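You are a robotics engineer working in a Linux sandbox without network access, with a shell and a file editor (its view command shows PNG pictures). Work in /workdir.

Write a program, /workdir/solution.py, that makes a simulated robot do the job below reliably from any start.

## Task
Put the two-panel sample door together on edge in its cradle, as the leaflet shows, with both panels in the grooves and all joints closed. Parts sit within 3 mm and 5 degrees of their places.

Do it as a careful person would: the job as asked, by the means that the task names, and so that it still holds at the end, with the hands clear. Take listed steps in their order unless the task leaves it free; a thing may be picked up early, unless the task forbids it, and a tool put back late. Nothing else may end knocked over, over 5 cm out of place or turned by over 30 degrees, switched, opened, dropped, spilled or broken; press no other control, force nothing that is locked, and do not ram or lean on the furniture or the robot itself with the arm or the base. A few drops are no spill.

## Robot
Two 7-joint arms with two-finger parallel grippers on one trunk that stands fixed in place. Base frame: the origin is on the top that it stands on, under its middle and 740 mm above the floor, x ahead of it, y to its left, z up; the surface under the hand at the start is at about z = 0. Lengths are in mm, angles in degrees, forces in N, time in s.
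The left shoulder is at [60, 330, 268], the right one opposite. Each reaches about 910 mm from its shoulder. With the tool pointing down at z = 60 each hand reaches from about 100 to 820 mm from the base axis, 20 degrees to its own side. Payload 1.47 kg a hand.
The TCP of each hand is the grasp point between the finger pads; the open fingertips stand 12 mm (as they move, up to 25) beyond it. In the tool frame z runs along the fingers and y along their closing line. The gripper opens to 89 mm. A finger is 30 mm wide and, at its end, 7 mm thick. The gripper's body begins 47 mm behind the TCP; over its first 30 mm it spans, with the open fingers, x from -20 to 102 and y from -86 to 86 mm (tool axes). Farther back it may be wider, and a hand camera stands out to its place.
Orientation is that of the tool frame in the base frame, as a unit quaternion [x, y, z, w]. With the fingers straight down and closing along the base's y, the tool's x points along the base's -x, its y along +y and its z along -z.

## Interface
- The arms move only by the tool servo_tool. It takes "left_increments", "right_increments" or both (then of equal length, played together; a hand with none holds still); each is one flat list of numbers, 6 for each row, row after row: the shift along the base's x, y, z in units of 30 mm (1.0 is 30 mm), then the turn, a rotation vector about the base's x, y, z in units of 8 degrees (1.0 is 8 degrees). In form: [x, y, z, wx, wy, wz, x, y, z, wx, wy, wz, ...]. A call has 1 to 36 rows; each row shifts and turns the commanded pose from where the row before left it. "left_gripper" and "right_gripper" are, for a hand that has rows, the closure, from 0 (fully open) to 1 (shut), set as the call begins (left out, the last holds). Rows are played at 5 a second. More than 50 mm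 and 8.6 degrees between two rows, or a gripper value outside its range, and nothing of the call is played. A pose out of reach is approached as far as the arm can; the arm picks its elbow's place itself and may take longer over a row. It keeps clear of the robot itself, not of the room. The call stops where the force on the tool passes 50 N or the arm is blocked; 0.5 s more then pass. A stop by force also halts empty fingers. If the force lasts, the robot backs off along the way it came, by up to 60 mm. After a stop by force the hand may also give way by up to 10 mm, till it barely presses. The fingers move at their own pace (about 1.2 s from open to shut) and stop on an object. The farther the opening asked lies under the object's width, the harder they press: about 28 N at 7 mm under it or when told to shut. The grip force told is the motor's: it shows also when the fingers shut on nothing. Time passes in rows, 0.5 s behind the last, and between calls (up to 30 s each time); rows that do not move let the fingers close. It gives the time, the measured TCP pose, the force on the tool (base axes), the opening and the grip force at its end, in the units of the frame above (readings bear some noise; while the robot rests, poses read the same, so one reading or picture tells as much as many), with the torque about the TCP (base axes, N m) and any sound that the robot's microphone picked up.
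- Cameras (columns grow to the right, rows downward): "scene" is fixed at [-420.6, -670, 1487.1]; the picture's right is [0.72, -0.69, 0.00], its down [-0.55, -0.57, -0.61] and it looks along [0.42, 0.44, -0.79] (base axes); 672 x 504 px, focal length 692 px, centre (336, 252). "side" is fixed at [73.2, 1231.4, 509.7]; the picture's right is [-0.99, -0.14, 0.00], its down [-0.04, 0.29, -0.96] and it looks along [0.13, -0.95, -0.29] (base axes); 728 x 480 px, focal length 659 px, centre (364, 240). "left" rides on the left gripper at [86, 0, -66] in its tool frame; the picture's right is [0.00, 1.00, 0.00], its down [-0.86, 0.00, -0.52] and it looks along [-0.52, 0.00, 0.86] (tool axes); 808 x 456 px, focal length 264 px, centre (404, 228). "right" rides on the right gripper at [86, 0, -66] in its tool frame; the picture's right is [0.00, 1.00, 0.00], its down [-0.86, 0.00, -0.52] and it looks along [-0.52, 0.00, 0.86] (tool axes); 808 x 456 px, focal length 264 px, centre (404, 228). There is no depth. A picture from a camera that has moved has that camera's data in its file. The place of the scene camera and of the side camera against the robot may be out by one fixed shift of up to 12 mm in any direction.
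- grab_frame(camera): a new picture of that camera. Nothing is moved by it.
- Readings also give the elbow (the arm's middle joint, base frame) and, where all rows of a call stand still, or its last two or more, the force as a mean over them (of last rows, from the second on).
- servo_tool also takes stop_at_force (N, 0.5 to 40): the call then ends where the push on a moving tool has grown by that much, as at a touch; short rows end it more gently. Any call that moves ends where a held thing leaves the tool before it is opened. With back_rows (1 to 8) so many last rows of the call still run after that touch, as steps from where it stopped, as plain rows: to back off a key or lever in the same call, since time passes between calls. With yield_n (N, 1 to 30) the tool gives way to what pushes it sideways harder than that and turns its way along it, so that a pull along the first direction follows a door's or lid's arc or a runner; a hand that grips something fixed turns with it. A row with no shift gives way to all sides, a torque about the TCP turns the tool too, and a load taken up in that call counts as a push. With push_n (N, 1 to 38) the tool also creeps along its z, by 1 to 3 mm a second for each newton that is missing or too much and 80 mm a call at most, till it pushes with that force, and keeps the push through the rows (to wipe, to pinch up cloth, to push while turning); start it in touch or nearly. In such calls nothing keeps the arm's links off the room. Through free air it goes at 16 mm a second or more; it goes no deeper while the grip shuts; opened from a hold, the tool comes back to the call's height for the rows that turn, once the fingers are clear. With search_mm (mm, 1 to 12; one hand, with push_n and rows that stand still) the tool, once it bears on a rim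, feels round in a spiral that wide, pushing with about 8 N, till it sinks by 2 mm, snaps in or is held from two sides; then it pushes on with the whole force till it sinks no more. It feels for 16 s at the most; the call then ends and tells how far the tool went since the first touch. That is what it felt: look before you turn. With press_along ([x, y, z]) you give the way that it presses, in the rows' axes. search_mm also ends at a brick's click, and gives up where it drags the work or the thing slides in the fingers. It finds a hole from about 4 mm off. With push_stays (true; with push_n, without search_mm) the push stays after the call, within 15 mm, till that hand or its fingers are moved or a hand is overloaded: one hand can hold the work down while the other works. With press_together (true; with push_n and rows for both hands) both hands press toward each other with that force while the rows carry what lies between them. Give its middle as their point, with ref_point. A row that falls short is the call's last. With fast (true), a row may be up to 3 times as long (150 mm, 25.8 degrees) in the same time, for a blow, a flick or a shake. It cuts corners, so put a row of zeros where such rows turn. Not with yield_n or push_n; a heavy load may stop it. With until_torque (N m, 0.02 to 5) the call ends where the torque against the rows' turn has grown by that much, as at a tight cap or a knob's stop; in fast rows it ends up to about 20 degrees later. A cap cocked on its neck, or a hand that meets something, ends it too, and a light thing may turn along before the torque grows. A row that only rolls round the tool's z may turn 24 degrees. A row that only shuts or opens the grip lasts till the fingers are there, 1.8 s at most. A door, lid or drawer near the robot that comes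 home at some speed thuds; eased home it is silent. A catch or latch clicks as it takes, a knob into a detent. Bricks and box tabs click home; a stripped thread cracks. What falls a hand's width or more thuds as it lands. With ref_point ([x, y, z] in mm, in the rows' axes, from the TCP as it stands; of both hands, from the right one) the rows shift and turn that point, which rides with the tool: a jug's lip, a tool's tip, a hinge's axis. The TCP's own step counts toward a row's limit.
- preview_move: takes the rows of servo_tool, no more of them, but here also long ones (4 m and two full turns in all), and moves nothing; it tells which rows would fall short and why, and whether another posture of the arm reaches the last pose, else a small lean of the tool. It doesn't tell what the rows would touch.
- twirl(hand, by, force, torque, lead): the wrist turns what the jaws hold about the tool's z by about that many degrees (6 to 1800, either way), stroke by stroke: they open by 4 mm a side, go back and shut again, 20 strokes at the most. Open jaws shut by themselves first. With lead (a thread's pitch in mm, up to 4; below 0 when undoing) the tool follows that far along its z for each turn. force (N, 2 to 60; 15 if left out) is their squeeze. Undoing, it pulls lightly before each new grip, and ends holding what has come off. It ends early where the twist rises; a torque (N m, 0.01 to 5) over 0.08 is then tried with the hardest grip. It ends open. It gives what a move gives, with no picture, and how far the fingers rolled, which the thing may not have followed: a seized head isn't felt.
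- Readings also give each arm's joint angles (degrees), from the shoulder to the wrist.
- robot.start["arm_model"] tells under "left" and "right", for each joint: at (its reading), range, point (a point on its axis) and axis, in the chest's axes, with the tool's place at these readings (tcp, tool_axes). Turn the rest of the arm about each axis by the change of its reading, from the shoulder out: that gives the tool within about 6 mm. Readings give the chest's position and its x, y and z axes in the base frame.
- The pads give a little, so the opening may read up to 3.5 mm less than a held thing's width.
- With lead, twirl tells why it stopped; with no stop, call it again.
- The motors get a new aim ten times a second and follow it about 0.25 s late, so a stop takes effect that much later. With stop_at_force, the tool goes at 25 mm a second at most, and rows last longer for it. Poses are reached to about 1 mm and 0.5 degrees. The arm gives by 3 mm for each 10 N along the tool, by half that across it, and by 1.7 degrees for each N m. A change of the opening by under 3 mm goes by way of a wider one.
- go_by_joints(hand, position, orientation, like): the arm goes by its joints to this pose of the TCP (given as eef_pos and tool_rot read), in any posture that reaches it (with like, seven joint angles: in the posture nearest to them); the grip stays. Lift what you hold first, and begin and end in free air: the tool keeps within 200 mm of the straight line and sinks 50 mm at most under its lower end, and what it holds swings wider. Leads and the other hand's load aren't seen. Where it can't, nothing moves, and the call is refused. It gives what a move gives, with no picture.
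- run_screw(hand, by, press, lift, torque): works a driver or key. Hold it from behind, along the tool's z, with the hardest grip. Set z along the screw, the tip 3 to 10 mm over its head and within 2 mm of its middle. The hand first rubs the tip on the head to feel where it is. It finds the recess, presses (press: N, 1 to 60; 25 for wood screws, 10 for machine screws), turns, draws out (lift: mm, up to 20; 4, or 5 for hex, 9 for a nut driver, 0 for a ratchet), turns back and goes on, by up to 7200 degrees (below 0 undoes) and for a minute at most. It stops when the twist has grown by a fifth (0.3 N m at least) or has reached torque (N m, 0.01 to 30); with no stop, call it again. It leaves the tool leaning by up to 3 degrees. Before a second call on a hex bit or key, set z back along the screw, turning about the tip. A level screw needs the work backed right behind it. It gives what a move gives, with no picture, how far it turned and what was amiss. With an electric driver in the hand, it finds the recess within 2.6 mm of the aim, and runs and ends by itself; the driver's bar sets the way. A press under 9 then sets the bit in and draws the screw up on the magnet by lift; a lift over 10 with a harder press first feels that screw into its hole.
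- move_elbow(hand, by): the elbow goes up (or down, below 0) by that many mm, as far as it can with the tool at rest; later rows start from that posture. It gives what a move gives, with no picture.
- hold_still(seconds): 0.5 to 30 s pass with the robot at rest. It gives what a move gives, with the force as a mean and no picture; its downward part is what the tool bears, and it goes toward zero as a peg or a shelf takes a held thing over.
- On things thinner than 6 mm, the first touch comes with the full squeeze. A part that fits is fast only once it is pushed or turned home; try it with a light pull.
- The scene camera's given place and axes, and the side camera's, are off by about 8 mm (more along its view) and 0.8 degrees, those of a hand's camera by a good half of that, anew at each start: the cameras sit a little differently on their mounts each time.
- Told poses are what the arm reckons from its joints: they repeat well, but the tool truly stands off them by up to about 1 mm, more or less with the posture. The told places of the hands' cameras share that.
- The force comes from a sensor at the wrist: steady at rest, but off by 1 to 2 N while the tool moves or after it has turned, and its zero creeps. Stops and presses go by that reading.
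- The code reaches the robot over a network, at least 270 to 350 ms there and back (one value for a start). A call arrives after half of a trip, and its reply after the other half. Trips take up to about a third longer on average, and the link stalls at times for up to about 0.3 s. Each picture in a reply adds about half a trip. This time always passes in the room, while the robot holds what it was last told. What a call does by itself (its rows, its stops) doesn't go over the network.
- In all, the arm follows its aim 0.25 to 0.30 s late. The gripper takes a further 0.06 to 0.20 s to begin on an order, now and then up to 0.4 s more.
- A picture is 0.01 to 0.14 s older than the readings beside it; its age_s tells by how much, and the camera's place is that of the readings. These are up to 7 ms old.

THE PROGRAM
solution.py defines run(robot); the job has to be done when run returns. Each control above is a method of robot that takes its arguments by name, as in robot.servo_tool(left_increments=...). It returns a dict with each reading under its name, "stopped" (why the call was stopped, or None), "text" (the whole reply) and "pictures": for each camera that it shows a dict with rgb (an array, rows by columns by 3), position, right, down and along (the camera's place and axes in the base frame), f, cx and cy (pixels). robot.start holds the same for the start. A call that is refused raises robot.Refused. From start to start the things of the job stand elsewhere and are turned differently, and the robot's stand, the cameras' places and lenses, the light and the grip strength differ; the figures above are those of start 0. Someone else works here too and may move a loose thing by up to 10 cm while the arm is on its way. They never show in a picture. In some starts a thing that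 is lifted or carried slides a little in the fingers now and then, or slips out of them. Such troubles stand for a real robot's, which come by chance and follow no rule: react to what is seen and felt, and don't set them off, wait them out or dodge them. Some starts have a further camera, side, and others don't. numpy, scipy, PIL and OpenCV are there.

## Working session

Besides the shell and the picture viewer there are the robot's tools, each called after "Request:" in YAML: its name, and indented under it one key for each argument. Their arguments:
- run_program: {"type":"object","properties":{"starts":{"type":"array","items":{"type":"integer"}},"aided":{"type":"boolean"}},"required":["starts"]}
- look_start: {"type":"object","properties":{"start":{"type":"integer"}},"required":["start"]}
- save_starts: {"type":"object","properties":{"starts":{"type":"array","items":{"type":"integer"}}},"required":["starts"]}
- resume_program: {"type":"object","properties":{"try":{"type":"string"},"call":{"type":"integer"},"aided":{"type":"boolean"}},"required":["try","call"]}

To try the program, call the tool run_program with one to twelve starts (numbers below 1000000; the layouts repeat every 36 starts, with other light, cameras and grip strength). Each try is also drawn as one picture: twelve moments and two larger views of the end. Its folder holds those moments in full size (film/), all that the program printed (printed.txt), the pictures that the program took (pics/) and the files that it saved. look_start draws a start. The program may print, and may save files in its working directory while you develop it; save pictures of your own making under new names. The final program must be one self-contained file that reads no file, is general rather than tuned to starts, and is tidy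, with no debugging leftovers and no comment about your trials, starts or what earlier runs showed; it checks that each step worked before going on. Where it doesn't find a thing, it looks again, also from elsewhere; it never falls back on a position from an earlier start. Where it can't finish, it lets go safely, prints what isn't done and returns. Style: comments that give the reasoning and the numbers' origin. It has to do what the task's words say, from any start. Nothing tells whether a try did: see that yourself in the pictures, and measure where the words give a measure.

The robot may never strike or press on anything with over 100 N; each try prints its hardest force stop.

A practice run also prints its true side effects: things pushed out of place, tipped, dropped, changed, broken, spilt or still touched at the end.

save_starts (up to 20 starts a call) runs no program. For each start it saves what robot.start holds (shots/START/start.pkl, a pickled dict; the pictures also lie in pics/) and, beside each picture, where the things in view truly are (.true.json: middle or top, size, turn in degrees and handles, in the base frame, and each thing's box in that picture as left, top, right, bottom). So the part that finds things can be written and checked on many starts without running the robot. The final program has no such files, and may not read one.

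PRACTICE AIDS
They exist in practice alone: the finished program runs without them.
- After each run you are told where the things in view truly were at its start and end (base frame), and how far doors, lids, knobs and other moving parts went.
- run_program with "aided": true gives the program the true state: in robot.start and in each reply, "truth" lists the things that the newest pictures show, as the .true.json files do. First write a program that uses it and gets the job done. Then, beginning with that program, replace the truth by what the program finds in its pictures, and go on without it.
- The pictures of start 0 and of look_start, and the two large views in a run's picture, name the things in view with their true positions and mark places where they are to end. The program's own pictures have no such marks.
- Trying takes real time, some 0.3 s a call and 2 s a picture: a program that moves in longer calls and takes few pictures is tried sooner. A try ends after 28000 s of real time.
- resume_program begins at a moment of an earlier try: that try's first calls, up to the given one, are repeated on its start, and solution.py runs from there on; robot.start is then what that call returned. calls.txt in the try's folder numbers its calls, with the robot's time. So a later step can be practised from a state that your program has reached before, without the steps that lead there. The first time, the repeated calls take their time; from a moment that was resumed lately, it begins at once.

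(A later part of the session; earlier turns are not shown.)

```bash
cd /workdir && cat src/1_geometry.py src/2_vision.py
```

```text
"""Put the two-panel sample door together in its cradle."""
import itertools
from collections import namedtuple
from functools import cache, cached_property
from operator import itemgetter

import cv2
import numpy as np
from scipy.optimize import least_squares
from scipy.sparse.csgraph import dijkstra
from scipy.spatial import ConvexHull
from scipy.spatial.transform import Rotation


# ----------------------------------------------------------------------------------------------
# Geometry. Lengths are in mm and angles in degrees; a pose is a 4 x 4 matrix.
# ----------------------------------------------------------------------------------------------

EX, EY, EZ = np.eye(3)
FAR = 2000      # beyond all that matters
first = itemgetter(0)


def turn(axis, degrees):
    """Rotation matrix about a unit axis; a stack of them for an array of angles."""
    k = np.array([[0, -axis[2], axis[1]], [axis[2], 0, -axis[0]], [-axis[1], axis[0], 0]])
    angle = np.radians(np.asarray(degrees, float))[..., None, None]
    return np.eye(3) + np.sin(angle) * k + (1 - np.cos(angle)) * (k @ k)


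def pose(place=(0, 0, 0), axes=np.eye(3)):
    place, axes = np.asarray(place, float), np.asarray(axes, float)
    result = np.zeros(np.broadcast_shapes(place.shape[:-1], axes.shape[:-2]) + (4, 4))
    result[..., :3, :3], result[..., :3, 3], result[..., 3, 3] = axes, place, 1
    return result


def inverse(frame):
    return np.linalg.inv(frame)


def carry(frame, points):
    """Points (n, 3) given in a frame, or in each of a stack of frames, in the outer frame."""
    return points @ np.swapaxes(frame[..., :3, :3], -1, -2) + frame[..., None, :3, 3]


def shifted(frame, by):
    return pose(by) @ frame


def nudge(six):
    """The pose for a shift and a rotation vector."""
    six = np.asarray(six, float)
    return pose(six[..., :3], Rotation.from_rotvec(six[..., 3:], degrees=True).as_matrix())


def difference(start, end):
    """Shift and rotation vector, in the outer frame's axes, that lead from one pose to another."""
    spin = Rotation.from_matrix(end[:3, :3] @ start[:3, :3].T).as_rotvec(degrees=True)
    return np.r_[end[:3, 3] - start[:3, 3], spin]


def between(start, end, share):
    """The pose at that share of the straight way from one pose to another."""
    step = nudge(share * difference(start, end))
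    return pose(start[:3, 3] + step[:3, 3], step[:3, :3] @ start[:3, :3])


def length(vectors):
    return np.sqrt((np.asarray(vectors) ** 2).sum(-1))


def unit(vectors):
    return vectors / (length(vectors)[..., None] + 1e-12)


def apart(start, end):
    """Distance and angle between two poses."""
    six = difference(start, end)
    return length(six[:3]), length(six[3:])


def wrap(degrees):
    return (degrees + 180) % 360 - 180


def both(half):
    return -half, half


def grid(xs, ys, zs):
    """All combinations of the coordinates: for three pairs, the corners of a box."""
    return np.array(list(itertools.product(xs, ys, zs)), float)


def bearing(azimuth, elevation):
    return turn(EZ, azimuth) @ turn(EY, -elevation) @ EX


class Shape:
    """A union of convex solids, each given by its corners, with points strung along its edges.

    boxes: corner sets whose bounds stand for the shape in collision checks.
    half_turns: the axes about which a half turn leaves the shape as it was.
    """

    def __init__(self, solids, boxes=None, half_turns=(), spacing=4):
        self.corners = np.concatenate(solids)
        self.low, self.high = self.corners.min(0), self.corners.max(0)
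        self.bounds = np.c_[np.r_[np.eye(3), -np.eye(3)], np.r_[-self.high, self.low]]
        self.boxes = [(box.min(0), box.max(0)) for box in boxes or solids]
        self.twins = [pose()] + [pose(axes=turn(axis, 180)) for axis in half_turns]
        self.faces = [np.unique(ConvexHull(s).equations.round(5), axis=0) for s in solids]
        self.edges = []
        for solid, faces in zip(solids, self.faces):
            lies_on = np.abs(solid @ faces[:, :3].T + faces[:, 3]) < 0.02
            for i, j in itertools.combinations(range(len(solid)), 2):
                if (lies_on[i] & lies_on[j]).sum() >= 2 and length(solid[j] - solid[i]) > 5:
                    self.edges.append(solid[[i, j]])
        samples = [self._sample_edge(*edge, spacing) for edge in self.edges]
        self.points, self.tangents, self.outward = map(np.concatenate, zip(*samples))
        self.probes = np.r_[self.points, self.points[self.holds(self.points / 2)] / 2]

    def _sample_edge(self, a, b, spacing):
        """Points of a solid's edge at which the whole shape has an edge too.

        A small ring round the point tells: on a flat face half of it lies in the air.
        """
        count, tangent = max(1, round(length(b - a) / spacing)), unit(b - a)
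        points = a + np.outer((np.arange(count) + 0.5) / count, b - a)
        ring = turn(tangent, np.arange(0, 360, 10)) @ unit(np.cross(tangent, (0.3, 0.5, 0.8)))
        in_air = ~self.holds(points[:, None] + 0.1 * ring)
        keep = in_air.any(1) & (np.abs(in_air.sum(1) - 18) > 2)
        return points[keep], np.tile(tangent, (keep.sum(), 1)), unit(in_air @ ring)[keep]

    @cached_property
    def ridges(self):
        """The long outer edges, once for each direction that a half turn doesn't repeat."""
        hull, kept = np.unique(ConvexHull(self.corners).equations.round(5), axis=0), []
        for edge in self.edges + [edge[::-1] for edge in self.edges]:
            outer = (np.abs(edge @ hull[:, :3].T + hull[:, 3]) < 0.02).all(0).sum() >= 2
            if outer and length(edge[1] - edge[0]) > 100 and not any(
                    length(carry(twin, edge) - old).max() < 5 for twin in self.twins for old in kept):
                kept.append(edge)
        return kept

    @cached_property
    def sketch(self):
        """For quick tries: 70 of the edge points, their tangents, and a table of which of them
        show from each of 9 x 9 x 9 directions."""
        index = np.linspace(0, len(self.points) - 1, 70).astype(int)
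        lifted = (self.points + 0.2 * self.outward)[index]
        eyes = 5000 * unit(grid(*[range(-4, 5)] * 3))
        shows = np.array([~self.hides(eye, lifted) for eye in eyes])
        return self.points[index], self.tangents[index], shows

    def holds(self, points, margin=1e-3):
        return np.any([(points @ f[:, :3].T + f[:, 3] < margin).all(-1) for f in self.faces], 0)

    def hides(self, eye, points):
        """Which lines of sight from the eye to the points pass through the shape."""
        def cuts(faces, ends):
            rate = faces[:, :3] @ (ends - eye).T + 1e-12
            share = -(faces[:, :3] @ eye + faces[:, 3])[:, None] / rate
            enters = np.where(rate < 0, share, 0).max(0, initial=0)
            return enters < np.where(rate > 0, share, 1).min(0, initial=1)

        hidden = cuts(self.bounds, points)
        if hidden.any():
            hidden[hidden] = np.any([cuts(faces, points[hidden]) for faces in self.faces], 0)
        return hidden


# ----------------------------------------------------------------------------------------------
# The kit. All sizes were measured in close pictures of it, to about 0.2 mm. In each part's own
# frame x runs through the door's thickness, y along the stiles and z along the rails.
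# ----------------------------------------------------------------------------------------------

HALF_THICK, HALF_WIDE = 9.5, 22.5       # stiles and rails are cut from 19 x 45 stock
HALF_GROOVE, GROOVE_DEPTH = 3.65, 8.0
STILE_END, RAIL_PITCH = 170.0, 147.5    # from the stile's middle to its end and outer mortises
SHOULDER, TENON_TIP = 65.0, 86.0        # from the rail's middle
HALF_PANEL = np.array([3.0, 58.0, 72.0])
CRADLE_FLOOR, CHEEK_TOP = 12.0, 36.0


def make_cradle():
    """A board with two pairs of cheeks and two end stops, each with a 3 x 6 lead-in."""
    solids = [grid(both(37.5), both(195), (0, CRADLE_FLOOR))]
    cheek = np.r_[grid([9.9], (85, 145), (CRADLE_FLOOR, 30)), grid([12.9], (85, 145), [CHEEK_TOP]),
                  grid([30], (85, 145), (CRADLE_FLOOR, CHEEK_TOP))]
    stop = np.r_[grid(both(22), [170.5], (CRADLE_FLOOR, 28)), grid(both(22), [173.5], [34]),
                 grid(both(22), [190], (CRADLE_FLOOR, 34))]
    for end in both(1):
        solids += [cheek * (-1, end, 1), cheek * (1, end, 1), stop * (1, end, 1)]
    return Shape(solids, half_turns=[EZ], spacing=6)


def make_slotted_block():
    cuts = (-90, -63.7), (-56.3, -3.7), (3.7, 56.3), (63.7, 90)
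    solids = [grid(both(90), side, (0, 26)) for side in ((-35, -15), (15, 35))]
    solids += [grid(xs, both(15), (0, 26)) for xs in cuts]
    return Shape(solids, [np.concatenate(solids)], [EZ], spacing=6)


def make_rack():
    solids = [grid(xs, both(70), (6, 26)) for xs in ((-58, -35.8), both(28.2), (35.8, 58))]
    solids.append(grid(both(58), both(70), (0, 6)))
    return Shape(solids, half_turns=[EZ], spacing=6)


def make_stile():
    """The groove opens toward +z; it holds three mortises, 30 long and 24 deep."""
    last, groove, wide = RAIL_PITCH + 15, both(HALF_GROOVE), both(HALF_WIDE)
    solids = [grid(groove, both(last), (-HALF_WIDE, HALF_WIDE - 24))]
    for side in both(1):
        solids += [grid((HALF_GROOVE, HALF_THICK), both(STILE_END), wide) * (side, 1, 1),
                   grid(groove, (last, STILE_END), wide) * (1, side, 1),
                   grid(groove, (15, last - 30), (HALF_WIDE - 24, HALF_WIDE - GROOVE_DEPTH))
                   * (1, side, 1)]
    return Shape(solids, [np.concatenate(solids)], [EZ])


def make_rail(grooved_sides, half_turns):
    """grooved_sides: the signs of y at which the rail's edge has a groove."""
    long = both(SHOULDER)
    core = [side * (HALF_WIDE - GROOVE_DEPTH * (side in grooved_sides)) for side in both(1)]
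    face = grid((HALF_GROOVE, HALF_THICK), both(HALF_WIDE), long)
    body = [face, face * (-1, 1, 1), grid(both(HALF_GROOVE), core, long)]
    tenon = np.r_[grid(both(3.3), both(14.6), (SHOULDER, TENON_TIP - 4)),
                  grid(both(1.6), both(12.5), [TENON_TIP])]
    tenons = [tenon, tenon * (1, 1, -1)]
    return Shape(body + tenons, [np.concatenate(body)] + tenons, half_turns, spacing=3)


def make_panel():
    """A board whose upper and lower edges are eased from 6 to 3.6 over their last 4."""
    thick, wide, tall = HALF_PANEL
    solid = np.r_[grid(both(thick), both(wide), both(tall - 4)),
                  grid(both(1.8), both(wide), both(tall))]
    return Shape([solid], half_turns=[EX, EY, EZ])


CRADLE, BLOCK, RACK = make_cradle(), make_slotted_block(), make_rack()
RACK_SLOTS = [pose((x, 0, 6 + HALF_PANEL[2])) for x in both(32)]
STILE, PANEL = make_stile(), make_panel()
RAIL = make_rail((), [EX, EY, EZ])      # any rail, as long as its grooves haven't been seen
END_RAIL, TWIN_RAIL = make_rail((1,), [EY]), make_rail((-1, 1), [EX, EY, EZ])
RAILS = RAIL, END_RAIL, TWIN_RAIL
# The leaflet is an A3 board that leans back by 30 degrees; its frame lies at its lower edge.
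# A flight of boxes covers the board, and one more the prop behind its middle.
LEAFLET = Shape([carry(pose(4 * EZ, turn(EY, 30)), grid((0, 0.5), both(210), (0, 300)))],
                [grid((19 * i - 6, 19 * i + 26), both(212), (33 * i - 5, 33 * i + 36))
                 for i in range(8)] + [grid((110, 195), both(190), (0, 170))], spacing=10)
FIXTURES = CRADLE, BLOCK, RACK, LEAFLET


class Body:
    """A thing on the table and the pose at which it was last seen."""

    def __init__(self, shape, where):
        self.shape, self.pose = shape, where
        self.grooves = np.zeros(2)      # rails: evidence of a groove at -y and at +y
        self.looks = 0

    @property
    def place(self):
        return self.pose[:3, 3]

    def points(self):
        return carry(self.pose, self.shape.points)
# ----------------------------------------------------------------------------------------------
# Vision. Straight edges are matched between pictures into lines in space, the known shapes are
# tried along these lines, and the best tries are fitted to the edges to a fraction of a pixel.
# ----------------------------------------------------------------------------------------------

# Spreads (three shifts, three turns) that the fits allow. The first two are the robot's own
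# figures for a camera's mount and for the tool's true place against the told one.
MOUNT_SPREAD = np.array([4, 4, 6, 0.5, 0.5, 0.5])
VIEW_SPREAD = np.array([0.6, 0.6, 0.6, 0.1, 0.1, 0.1])
LOOSE = np.array([30, 30, 30, 20, 20, 20.0])
SNUG = np.array([1, 1, 1, 0.3, 0.3, 0.3])
UPRIGHT = np.array([30, 30, 0.02, 0.01, 0.01, 20])


def told_pose(picture):
    axes = Rotation.from_matrix(np.c_[picture["right"], picture["down"], picture["along"]])
    return pose(picture["position"], axes.as_matrix())


class Camera:
    """A hand's camera: its told place in the tool frame and the error of that place."""

    def __init__(self, picture, tool):
        self.mount = inverse(tool) @ told_pose(picture)
        self.error, self.table_warmth = np.zeros(6), 0

    def tool_pose(self, eye, target, roll):
        """The tool's pose for a look at the target, which then shows 8 degrees above the
        picture's middle, away from the fingers."""
        along = unit(target - eye)
        right = unit(np.cross(along, EX + 0.01 * EY))
        axes = np.c_[right, np.cross(along, right), along] @ turn(EZ, roll) @ turn(EX, -8)
        return pose(eye, axes) @ inverse(self.mount)

    def takes_in(self, tool, points):
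        """Which points lie well inside the picture, and above the fingertips in it."""
        x, y, z = carry(inverse(tool @ self.mount), points).T
        return (np.abs(x) < 1.35 * z) & (y > -0.75 * z) & ((y < 0.1 * z) | (np.abs(x) > 0.6 * z + y))


class View:
    """One picture with its camera's pose. robot_balls mark what the robot itself covers."""

    def __init__(self, camera, picture, robot_balls):
        self.camera, self.told, self.tweak = camera, told_pose(picture), np.zeros(6)
        self.focal, self.centre = picture["f"], np.array([picture["cx"], picture["cy"]]) - 0.5
        self.rgb = np.ascontiguousarray(picture["rgb"], np.uint8)
        self.size = np.array(self.rgb.shape[1::-1])
        self.robot_balls = robot_balls

    @property
    def pose(self):
        return self.told @ nudge(self.camera.error + self.tweak)

    @property
    def eye(self):
        return self.pose[:3, 3]

    def rays(self, pixels):
        flat = (pixels - self.centre) / self.focal
        return unit(np.concatenate([flat, np.ones_like(flat[..., :1])], -1)) @ self.pose[:3, :3].T

    def project(self, points):
        """Pixels of points; those behind the camera land far outside the picture."""
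        where = self.pose
        local = (points - where[:3, 3]) @ where[:3, :3]
        return self.centre + self.focal * local[..., :2] / np.maximum(local[..., 2:], 1e-3)

    def cells(self, pixels):
        """Array indices of pixels. Those outside fall on the rim, where nothing counts as seen."""
< truncated lines 342-514 >
...int)
        merits = table[np.arange(len(table)), cells].sum(1) - length((best + steps) / spread) ** 2
        best = best + steps[merits.argmax()]
    return best


def fit(views, spreads, bodies, reach=4, anchors=(), cameras=()):
    """Move bodies till their edges lie on the pictures', which may be `reach` pixels away.

    spreads: the bodies to move, each with how far it may be off, in its own axes.
    bodies: all that may hide them. anchors: bodies that stay, and so pin down the views, which
    may then shift a little. cameras: those whose mounts are fitted too.
    Returns the spread that is left of each moved body.
    """
    def settle():
        for mover, slot in slots.items():
            if mover in origins:
                mover.pose = origins[mover] @ nudge(drift[slot])
            elif mover in cameras:
                mover.error = drift[slot]
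            else:
                mover.tweak = drift[slot]

    loose_views = views if anchors or cameras else []
    movers = {**dict.fromkeys(cameras, MOUNT_SPREAD), **dict.fromkeys(loose_views, VIEW_SPREAD),
              **spreads}
    slots = {mover: np.arange(6) + 6 * i for i, mover in enumerate(movers)}
    prior = np.concatenate(list(movers.values())) ** -2.0
    origins = {body: body.pose for body in spreads}
    drift = np.concatenate([camera.error for camera in cameras]
                           + [view.tweak for view in loose_views] + [np.zeros(6 * len(spreads))])
    sights = [(view, body, index) for view in views for body in [*spreads, *anchors]
              if len(index := view.visible(body, bodies)) > 2]
    for mover in [*loose_views, *spreads]:
        own = [(view, body, index) for view, body, index in sights
               if body is mover or (view is mover and body in (anchors or spreads))]
        drift[slots[mover]] += leap(mover, own, movers[mover], reach)
        settle()
    for near in (2, 1.5, 1.5, 1.5):     # Gauss-Newton steps
        normal, pull = np.diag(prior), -prior * drift
        for view, body, index in sights:
            offsets, weights, across = view.offsets(body, index, near)
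            weights = weights / (1 + (3 * offsets / near) ** 2) ** 2
            rates = view.rates(body, index, across)
            jacobian = np.hstack([rates[mover] for mover in rates if mover in slots])
            slot = np.concatenate([slots[mover] for mover in rates if mover in slots])
            normal[np.ix_(slot, slot)] += jacobian.T @ (jacobian * weights[:, None])
            pull[slot] += jacobian.T @ (weights * offsets)
        drift += np.linalg.solve(normal, pull)
        settle()
    left = np.sqrt(np.diag(inverse(normal)))
    return {body: left[slots[body]] for body in spreads}


def support(views, body, bodies):
    """How many of the body's edge points show in the pictures, and how many should."""
    shown = expected = 0
    for view in views:
        index = view.visible(body, bodies)
        if len(index):
            offsets, weights, _ = view.offsets(body, index, 1.5)
            shown += (np.minimum(4 * weights, 1) * np.exp(-(offsets / 0.9) ** 4)).sum()
            expected += len(index)
    return shown, expected


def lines_in_space(views):
    """End points of the straight edges on which three views or more agree, the best first."""
    found = []
    for view in views:
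        ends, tries = view.rays(view.strokes), []
        normals = unit(np.cross(ends[:, 0], ends[:, 1]))
        for other in views:
            if not 40 < length(other.eye - view.eye) < 600:
                continue
            # A stroke and its camera span a plane; two such planes cut in the edge itself.
            theirs = other.rays(other.strokes)
            planes = unit(np.cross(theirs[:, 0], theirs[:, 1]))
            depths = (planes @ (other.eye - view.eye)) / (ends @ planes.T + 1e-9)
            heights = view.eye[2] + depths * ends[..., 2:]
            i, j = np.nonzero(((heights > -3) & (heights < 350) & (depths > 60)).all(1)
                              & (np.abs(normals @ planes.T) < 0.985))
            lines = view.eye + depths[i, :, j][..., None] * ends[i]
            way = theirs[j, 1] - theirs[j, 0]
            shares = np.einsum("nek,nk->ne", unit(lines - other.eye) - theirs[j, :1], way)
            shares = np.sort(shares, 1) / (way * way).sum(1, keepdims=True)
            overlap = np.ptp(shares.clip(0, 1), axis=1) / np.maximum(1, np.ptp(shares, axis=1))
            keep = (overlap > 0.4) & (np.abs(length(lines[:, 1] - lines[:, 0]) - 235) < 200)
            tries.append((i[keep], lines[keep]))
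        if not tries:
            continue
        stroke, lines = map(np.concatenate, zip(*tries))
        points = np.linspace(lines[:, 0], lines[:, 1], 8, axis=1)
        tangents, merit = unit(lines[:, 1:] - lines[:, :1]), 0
        for other in views:
            shows, in_view = other.edginess(points, tangents)
            merit = merit + (shows * in_view).mean(1) ** 3 - 0.15 * in_view.mean(1)
        order = np.argsort(-merit)
        best = order[np.unique(stroke[order], return_index=True)[1]]
        found += [(merit[i], lines[i], view.eye) for i in best if merit[i] > 1.3]
    found.sort(key=lambda entry: -entry[0] * np.sqrt(length(entry[1][1] - entry[1][0])))
    rest, distinct = np.reshape([(*line, eye) for _, line, eye in found], (-1, 3, 3)), []
    while len(rest):
        # A better line accounts for every stroke that it runs along in that stroke's picture.
        (a, b, _), rest = rest[0], rest[1:]
        distinct.append((a, b))
        eyes = rest[:, 2:]
        ends, ray_a, ray_b = unit(rest[:, :2] - eyes), unit(a - eyes), unit(b - eyes)
        aside = np.abs((ends * unit(np.cross(ray_a, ray_b))).sum(-1)).max(1)
        along = length(ends - (ray_a + ray_b) / 2) / length(ray_b - ray_a)
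        rest = rest[(aside * views[0].focal > 2) | (along.max(1) > 0.9)]
    return np.reshape(distinct, (-1, 2, 3))


def coloured_like(views, shape, points):
    """For sets of points in space, the share of their sightings that has the shape's colour.

    Against the table, wood is warmer by 0.17 to 0.38, primer and paper by 0.12 to 0.24.
    """
    least, most = (0.08, 0.29) if shape in (PANEL, LEAFLET) else (0.13, 1)
    fitting = seen = 0
    for view in views:
        cells, in_view = view.sight(points)
        warmth = view.warmth[cells] - view.camera.table_warmth
        fitting = fitting + (in_view & (warmth > least) & (warmth < most)).sum(-1)
        seen = seen + in_view.sum(-1)
    return fitting / np.maximum(seen, 2 * points.shape[-2])


def poses_along(shape, line):
    """Poses in which one of the shape's ridges runs along a line, in steps of about 7 mm."""
    def frame(ends):
        way = unit(ends[1] - ends[0])
        side = unit(np.cross(EZ + 1e-6 * EX, way))
        return pose(ends[0], np.c_[way, side, np.cross(way, side)])

    rolls = np.arange(0, 360, 3 if shape is PANEL else 9)
    if shape in FIXTURES:
        level = np.c_[line[:, :2], [line[:, 2].mean()] * 2]
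        line, rolls = level, rolls[:int(length(level - line).max() < 3)]
    found = [np.zeros((0, 4, 4))]
    for ridge in shape.ridges:
        whole, seen = length(ridge[1] - ridge[0]), length(line[1] - line[0])
        if 0.3 * whole < seen < whole + 10:
            slides = np.linspace(3, seen - whole - 3, int((whole - seen + 10) / 7) + 2)
            steps = pose(slides[:, None, None] * EX, turn(EX, rolls)).reshape(-1, 4, 4)
            found.append(frame(line) @ steps @ inverse(frame(ridge)))
    found = np.concatenate(found)
    if shape in FIXTURES:
        found = found[(np.abs(found[:, 2, 3]) < 7) & (found[:, 2, 2] > 0.99)]
        found[:, 2, 3] = 0
    return found


def likeness(views, shape, poses):
    """Quick scores of a stack of poses: the share of the sketch that lies on edges."""
    points, tangents, shows = shape.sketch
    points, tangents = carry(poses, points), tangents @ np.swapaxes(poses[:, :3, :3], 1, 2)
    shown = expected = 0
    for view in views:
        cell = (4 * unit(view.eye - points) @ poses[:, :3, :3] + 4.5).astype(int) @ (81, 9, 1)
        edginess, in_view = view.edginess(points, tangents)
        in_view &= shows[cell, np.arange(points.shape[1])]
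        shown, expected = shown + (edginess * in_view).sum(1), expected + in_view.sum(1)
    return shown / (expected + 20)


def sunk(body, bodies, depth):
    """Whether a body would reach that deep into the table or into another body."""
    def enters(a, b):
        local = carry(inverse(b.pose) @ a.pose, a.shape.probes)
        if b.shape in RAILS:        # grooves and mortises may well hold something
            local = local[np.abs(local[:, 1]) < HALF_WIDE - GROOVE_DEPTH - depth]
        elif b.shape is STILE:
            local = local[local[:, 2] < -depth]
        return any(((local > low + depth) & (local < high - depth)).all(1).sum() > 1
                   for low, high in b.shape.boxes)

    return body.points()[:, 2].min() < -depth - 1 or any(
        enters(body, other) or enters(other, body)
        or (other.shape is body.shape is PANEL and length(body.place - other.place) < 25)
        for other in bodies if other is not body)


def afloat(body, bodies):
    """Whether a body would hang in the air, higher up than an unseen part could bear it."""
    points = body.points()
    borne = points[:, 2] < 50
    for other in bodies:
        borne |= other.shape.holds(carry(inverse(other.pose), points), 6)
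    round_middle = (points[borne] - body.place) @ (turn(EZ, np.arange(0, 360, 20)) @ EX).T
    return round_middle.max(0, initial=-FAR).min() < -35


def best_along(views, line, shape, bodies):
    """Quick scores and poses of the best few tries of a shape along a line."""
    middle = line.mean(0)
    views = [view for view in views if view.sight(middle)[1]]
    views = sorted(views, key=lambda view: length(view.eye - middle))[:7]
    core = grid(*np.linspace(shape.low, shape.high, 5)[[1, 3]].T)
    if shape is LEAFLET:
        core = (shape.corners + shape.corners.mean(0)) / 2
    poses = poses_along(shape, line)
    poses = poses[(poses[:, 2, :3] @ shape.corners.T).min(1) + poses[:, 2, 3] > -6]
    poses = poses[coloured_like(views, shape, carry(poses, core)) > 0.65]
    for body in bodies:
        if length(body.points() - middle).min() < 200:
            poses = poses[~body.shape.holds(carry(inverse(body.pose) @ poses, core)).any(1)]
    if not len(poses):
        return []
    scores = likeness(views, shape, poses)
    return [(scores[i], poses[i]) for i in np.argsort(-scores)[:4]]


def best_fit(views, shape, poses, bodies, spread):
    """Fit a shape from each of some poses; the body that explains most edges, if any does.

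    A true pose shows 0.6 to 0.9 of its edges. A panel's faint sides show less, and so does
    the rack while the panels in it aren't known.
    """
    least = {RACK: 0.3, PANEL: 0.42}.get(shape, 0.5)
    best, most = None, 15
    for where in poses:
        body = Body(shape, where)
        for reach in (5, 2):
            fit(views, {body: spread}, bodies, reach)
        shown, expected = support(views, body, bodies)
        body.share = shown / (expected + 1)
        if shown - least * expected > most and not sunk(body, bodies, 2.5):
            best, most = body, shown - least * expected
    return best


def distinct(shape, poses, count, by):
    """The first few of some poses that put the shape at least so far from one another."""
    kept = []
    for where in poses:
        corners = carry(where @ np.array(shape.twins), grid(*zip(shape.low, shape.high)))
        if all(length(corners - other).max(1).min() > by for _, other in kept):
            kept.append((where, corners[0]))
            if len(kept) == count:
                break
    return [where for where, _ in kept]


def find(views, lines, shape, bodies, most=1):
    """Up to `most` bodies of a shape that aren't among the known ones, the surest first."""
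    points = np.linspace(lines[:, 0], lines[:, 1], 5, axis=1)
    fresh, tries, found = coloured_like(views, shape, points) > 0.15, {}, []
    while len(found) < most:
        known = bodies + found
        for body in known:
            margin = 12 if body.shape is LEAFLET else 2
            fresh &= body.shape.holds(carry(inverse(body.pose), points), margin).mean(1) < 0.7
        for i in np.flatnonzero(fresh):
            if i not in tries and sum(bool(tries[j]) for j in tries if fresh[j]) < 40:
                tries[i] = best_along(views, lines[i], shape, known)
        ranked = sorted(itertools.chain(*tries.values()), key=lambda entry: -entry[0])
        poses = (where for _, where in ranked if not sunk(Body(shape, where), found, 4)
                 and (shape in FIXTURES or not afloat(Body(shape, where), known)))
        body = best_fit(views, shape, distinct(shape, poses, 10, 6), known,
                        UPRIGHT if shape in FIXTURES else LOOSE)
        if body is None:
            break
        found.append(body)
    return found


def find_near(views, shape, guess, bodies, spread, pivot=(0, 0, 0)):
    """The body at about a guessed pose, or None. spread: how far it may be off, in its own
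    axes, where it turns about the pivot."""
    random, pivot, pool = np.random.default_rng(0), pose(pivot), guess[None]
    for scale in (1, 0.4, 0.15):
        steps = pivot @ nudge(random.normal(size=(400, 6)) * spread * scale) @ inverse(pivot)
        pool = np.r_[pool, pool[np.arange(400) % len(pool)] @ steps]
        pool = pool[np.argsort(-likeness(views, shape, pool))]
        pool = np.array(distinct(shape, pool, 8, 2))
    return best_fit(views, shape, [guess, *pool[:3]], bodies, 3 * np.array(spread, float))


def groove_signs(views, rail, bodies):
    """Evidence for (above 0) or against a groove in each narrow side of a rail.

    Across a plain side the brightness runs evenly, to 0.1 of itself; a groove breaks it by 0.4
    to 1.4.
    """
    signs = np.zeros(2)
    for view, (i, side) in itertools.product(views, enumerate(both(HALF_WIDE + 0.3))):
        points = carry(rail.pose, grid(np.linspace(-6, 6, 9), [side], np.linspace(-55, 55, 23)))
        lanes = view.unhidden(points, bodies).reshape(9, -1).all(0)
        pixels = view.project(points).reshape(9, -1, 2)
        (u, v), (du, dv) = unit(pixels[4, 12] - pixels[4, 10]), pixels[-1, 11] - pixels[0, 11]
        breadth = abs(u * dv - v * du)      # under 4 pixels, blur mixes the side with the rest
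        if lanes.sum() > 7 and breadth > 4:
            profile = np.median(cv2.remap(view.rgb[..., 0], pixels[:, lanes].astype(np.float32),
                                          None, cv2.INTER_LINEAR), 1)
            uneven = np.ptp(profile - np.linspace(*profile[[0, -1]], 9)) / (profile.mean() + 1)
            GROOVE_LOG.append((i, breadth, uneven, profile, lanes.mean()))  # DEV
            signs[i] += lanes.mean() * min(1, breadth / 4 - 1) * np.log(uneven.clip(0.1, 1) / 0.26)
    return signs
```

```bash
cd /workdir && sed -n 68,245p src/2_vision.py
```

```text
    def cells(self, pixels):
        """Array indices of pixels. Those outside fall on the rim, where nothing counts as seen."""
        whole = (pixels + 0.5).clip(0, self.size - 1).astype(int)
        return whole[..., 1], whole[..., 0]

    @cached_property
    def clear_to(self):
        """For each pixel, how far its ray goes before it meets the robot."""
        coarse = np.stack(np.meshgrid(*[np.arange(1.5, n, 4) for n in self.size]), -1)
        rays, clear = self.rays(coarse), np.full(coarse.shape[:2], FAR, np.uint16)
        for offset, radius in zip(self.robot_balls[:, :3] - self.eye, self.robot_balls[:, 3] + 2):
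            if length(offset) > radius + 15:        # not the balls round this very camera
                covered = rays @ offset > np.sqrt(offset @ offset - radius ** 2)
                clear[covered] = np.minimum(clear[covered], length(offset) - radius)
        clear = cv2.morphologyEx(clear, cv2.MORPH_OPEN, np.ones((3, 3)))
        clear = cv2.resize(clear, self.size.tolist(), interpolation=cv2.INTER_NEAREST)
        return np.pad(clear[3:-3, 3:-3], 3)

    def sight(self, points):
        """The cells in which points in space lie, and whether they are in view there."""
        cells = self.cells(self.project(points))
        return cells, length(points - self.eye) < self.clear_to[cells]

    @cached_property
    def warmth(self):
        """Red against blue, which tells the kit from the blue table in light and shade alike."""
        red, _, blue = cv2.split(cv2.blur(self.rgb, (3, 3)).astype(np.float32))
        return (red - blue) / (red + blue + 10)

    @cached_property
    def nearness(self):
        """For eight directions of an edge, how near each pixel is to such an edge (0 to 255)."""
        smooth = cv2.GaussianBlur(self.rgb, (0, 0), 0.7)
        rows, columns = np.nonzero(cv2.Canny(smooth, 40, 90, L2gradient=True))
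        slope = (cv2.Sobel(smooth, cv2.CV_32F, 0, 1) - 1j * cv2.Sobel(smooth, cv2.CV_32F, 1, 0))
        double_angle = np.angle((slope[rows, columns] ** 2).sum(1), deg=True)
        maps = []
        for direction in range(0, 360, 45):
            alike = np.abs(wrap(double_angle - direction)) < 45
            canvas = np.ones(self.rgb.shape[:2], np.uint8)
            canvas[rows[alike], columns[alike]] = 0
            maps.append(255 * np.exp(-(cv2.distanceTransform(canvas, cv2.DIST_L2, 3) / 2.2) ** 2))
        return np.array(maps, np.uint8)

    @cached_property
    def strokes(self):
        """End pixels of the straight edges in brightness and in colour."""
        channels = self.rgb[..., 1], (self.warmth * 250 + 110).clip(0, 255).astype(np.uint8)
        found = [cv2.createLineSegmentDetector().detect(c.copy())[0] for c in channels]
        ends = np.concatenate([f for f in found if f is not None] + [np.zeros((0, 1, 4))])
        ends = ends.reshape(-1, 2, 2)
        clear = self.clear_to[self.cells(ends.mean(1))] > self.eye[2] - 50
        return ends[clear & (length(ends[:, 1] - ends[:, 0]) > 18)]

    def edginess(self, points, tangents):
        """How well edges through points in space show here (0 to 1), and which are in view."""
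        pixels = self.project(points)
        way = self.project(points + tangents) - pixels
        direction = np.round(np.arctan2(way[..., 1], way[..., 0]) * 8 / np.pi).astype(int) % 8
        cells = self.cells(pixels)
        in_view = length(points - self.eye) < self.clear_to[cells]
        return self.nearness[(direction, *cells)] / 255, in_view

    def unhidden(self, points, bodies):
        """Which of some points are in view and hidden by none of the bodies."""
        shows = self.sight(points)[1]
        for body in bodies:
            local = carry(inverse(body.pose), np.r_[self.eye[None], points[shows]])
            shows[shows] = ~body.shape.hides(local[0], local[1:])
        return shows

    def visible(self, body, bodies):
        """Indices of the body's edge points that nothing known hides."""
        points = carry(body.pose, body.shape.points + 0.2 * body.shape.outward)
        return np.flatnonzero(self.unhidden(points, dict.fromkeys([body, *bodies])))

    def crossings(self, body, index, reach):
        """Look across the body's edges for the picture's, up to `reach` pixels to each side.

        Returns, for each point and each half pixel of that way, the exact offset and the slope
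        of the edge there (0 for none), and the directions looked in.
        """
        points = carry(body.pose, body.shape.points[index])
        pixels = self.project(points)
        way = unit(self.project(points + body.shape.tangents[index] @ body.pose[:3, :3].T) - pixels)
        across, steps = way[:, ::-1] * (1, -1), np.arange(-reach - 1, reach + 1.1, 0.5)
        profile = 0
        for aside in (-1, 0, 1):
            spots = (pixels + aside * way)[:, None] + steps[:, None] * across[:, None]
            profile = profile + cv2.remap(self.rgb, spots.astype(np.float32), None,
                                          cv2.INTER_CUBIC, borderMode=cv2.BORDER_REPLICATE) / 3
        # Slopes count against the brightness there, so that edges in the shade weigh as much.
        profile *= 200 / (profile.mean((1, 2), keepdims=True) + 20)
        slope = length(profile[:, 2:] - profile[:, :-2])
        before, here, after = slope[:, :-2], slope[:, 1:-1], slope[:, 2:]
        offsets = steps[2:-2] + (before - after) / np.minimum(before - 2 * here + after, -1e-6) / 4
        peaks = (here > before) & (here >= after)
        return offsets * peaks, here * peaks, across

    def offsets(self, body, index, reach):
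        """Offsets to the likeliest edges, their weights and the directions looked in."""
        offsets, slopes, across = self.crossings(body, index, reach)
        best = np.arange(len(index)), (slopes * np.exp(-2 * (offsets / reach) ** 2)).argmax(1)
        return offsets[best], ((slopes[best] - 10) / 25).clip(0, 1), across     # grain stays under 10

    def rates(self, body, index, across):
        """By how many pixels edge points move across for a nudge of the body, and of the view."""
        relative, points = inverse(self.pose) @ body.pose, body.shape.points[index]
        local = carry(relative, points)
        rate = np.c_[across, -(across * local[:, :2]).sum(1) / local[:, 2]] * self.focal / local[:, 2:]
        own = rate @ relative[:3, :3]
        by_view = -np.c_[rate, np.radians(np.cross(local, rate))]
        return {body: np.c_[own, np.radians(np.cross(points, own))],
                self: by_view, self.camera: by_view}


def calibrate(views):
    """First estimate of the cameras' mounts: rays to the same spot in two pictures must meet."""
    sift, rays = cv2.SIFT_create(1500, contrastThreshold=0.02), []
    spots = [sift.detectAndCompute(cv2.cvtColor(view.rgb, cv2.COLOR_RGB2GRAY),
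                                   np.uint8(view.clear_to == FAR)) for view in views]
    for (a, (keys_a, looks_a)), (b, (keys_b, looks_b)) in itertools.combinations(zip(views, spots), 2):
        if min(len(keys_a), len(keys_b)) > 1 and 60 < length(a.eye - b.eye) < 550:
            pairs = np.array([(keys_a[best.queryIdx].pt, keys_b[best.trainIdx].pt) for best, second
                              in cv2.BFMatcher().knnMatch(looks_a, looks_b, 2)
                              if best.distance < 0.8 * second.distance]).reshape(-1, 2, 2)
            rays.append((a, b, pairs - 0.25))       # SIFT's pixels are a quarter off
    cameras = list(dict.fromkeys(view.camera for view in views))

    def misses(errors):
        for camera, error in zip(cameras, errors.reshape(-1, 6)):
            camera.error = error * MOUNT_SPREAD
        pixels = [errors / 3]
        for a, b, pairs in rays:
            base, ray_b = unit(b.eye - a.eye), b.rays(pairs[:, 1])
            normal_a, normal_b = np.cross(base, a.rays(pairs[:, 0])), np.cross(base, ray_b)
            pixels.append(a.focal * (normal_a * ray_b).sum(1)
                          / np.hypot(length(normal_a), length(normal_b)))
        return np.concatenate(pixels)

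    errors = np.zeros(6 * len(cameras))
    for tolerance in (3, 0.5):
        errors = least_squares(misses, errors, loss="cauchy", f_scale=tolerance, max_nfev=15).x
    log("calibrated", (np.abs(misses(errors)) < 0.5).sum(), len(misses(errors)), *[c.error for c in cameras])  # DEV
    misses(errors)
    for camera in cameras:
        # The table is the bluest thing in view, whatever the camera's colour cast.
        camera.table_warmth = np.median([np.percentile(view.warmth, 15)
                                         for view in views if view.camera is camera])
    for view in views:
        del view.clear_to       # it was drawn for the uncorrected camera


def leap(mover, sights, spread, reach):
    """The nudge of a body or view that brings most points onto edges, of all within reach.

    Thin shadows and the lips of grooves lie a pixel or two apart and would trap a plain fit.
    """
    tables, rates = [np.zeros((1, 4 * reach + 3))], [np.zeros((1, 6))]
    for view, body, index in sights:
        _, slopes, across = view.crossings(body, index, reach)
        merits = np.pad(np.sqrt(((slopes - 10) / 70).clip(0, 1)), ((0, 0), (1, 1)))
        tables.append(cv2.filter2D(merits, -1, np.array([[0.1, 0.6, 1, 0.6, 0.1]])))
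        tables[-1][:, [0, -1]] = 0
        rates.append(view.rates(body, index, across)[mover])
    table, rates = np.concatenate(tables), np.concatenate(rates)
    # Line searches along the six axes and along random mixes that are scaled to show alike.
    normal = rates.T @ rates / len(rates) + np.diag(spread ** -2.0)
    ways = np.random.default_rng(0).multivariate_normal(np.zeros(6), inverse(normal), 24)
    ways = np.r_[np.eye(6), inverse(normal), ways]
    ways /= np.maximum(np.abs(rates @ ways.T).max(0), length(ways / spread))[:, None]
    steps = (np.arange(-reach, reach + 0.1, 0.5)[:, None, None] * ways).reshape(-1, 6)
    best, moves = np.zeros(6), 2 * (steps @ rates.T + reach) + 1.5
    for _ in range(6):
        cells = (moves + 2 * rates @ best).clip(0, 4 * reach + 2).astype(int)
        merits = table[np.arange(len(table)), cells].sum(1) - length((best + steps) / spread) ** 2
        best = best + steps[merits.argmax()]
```

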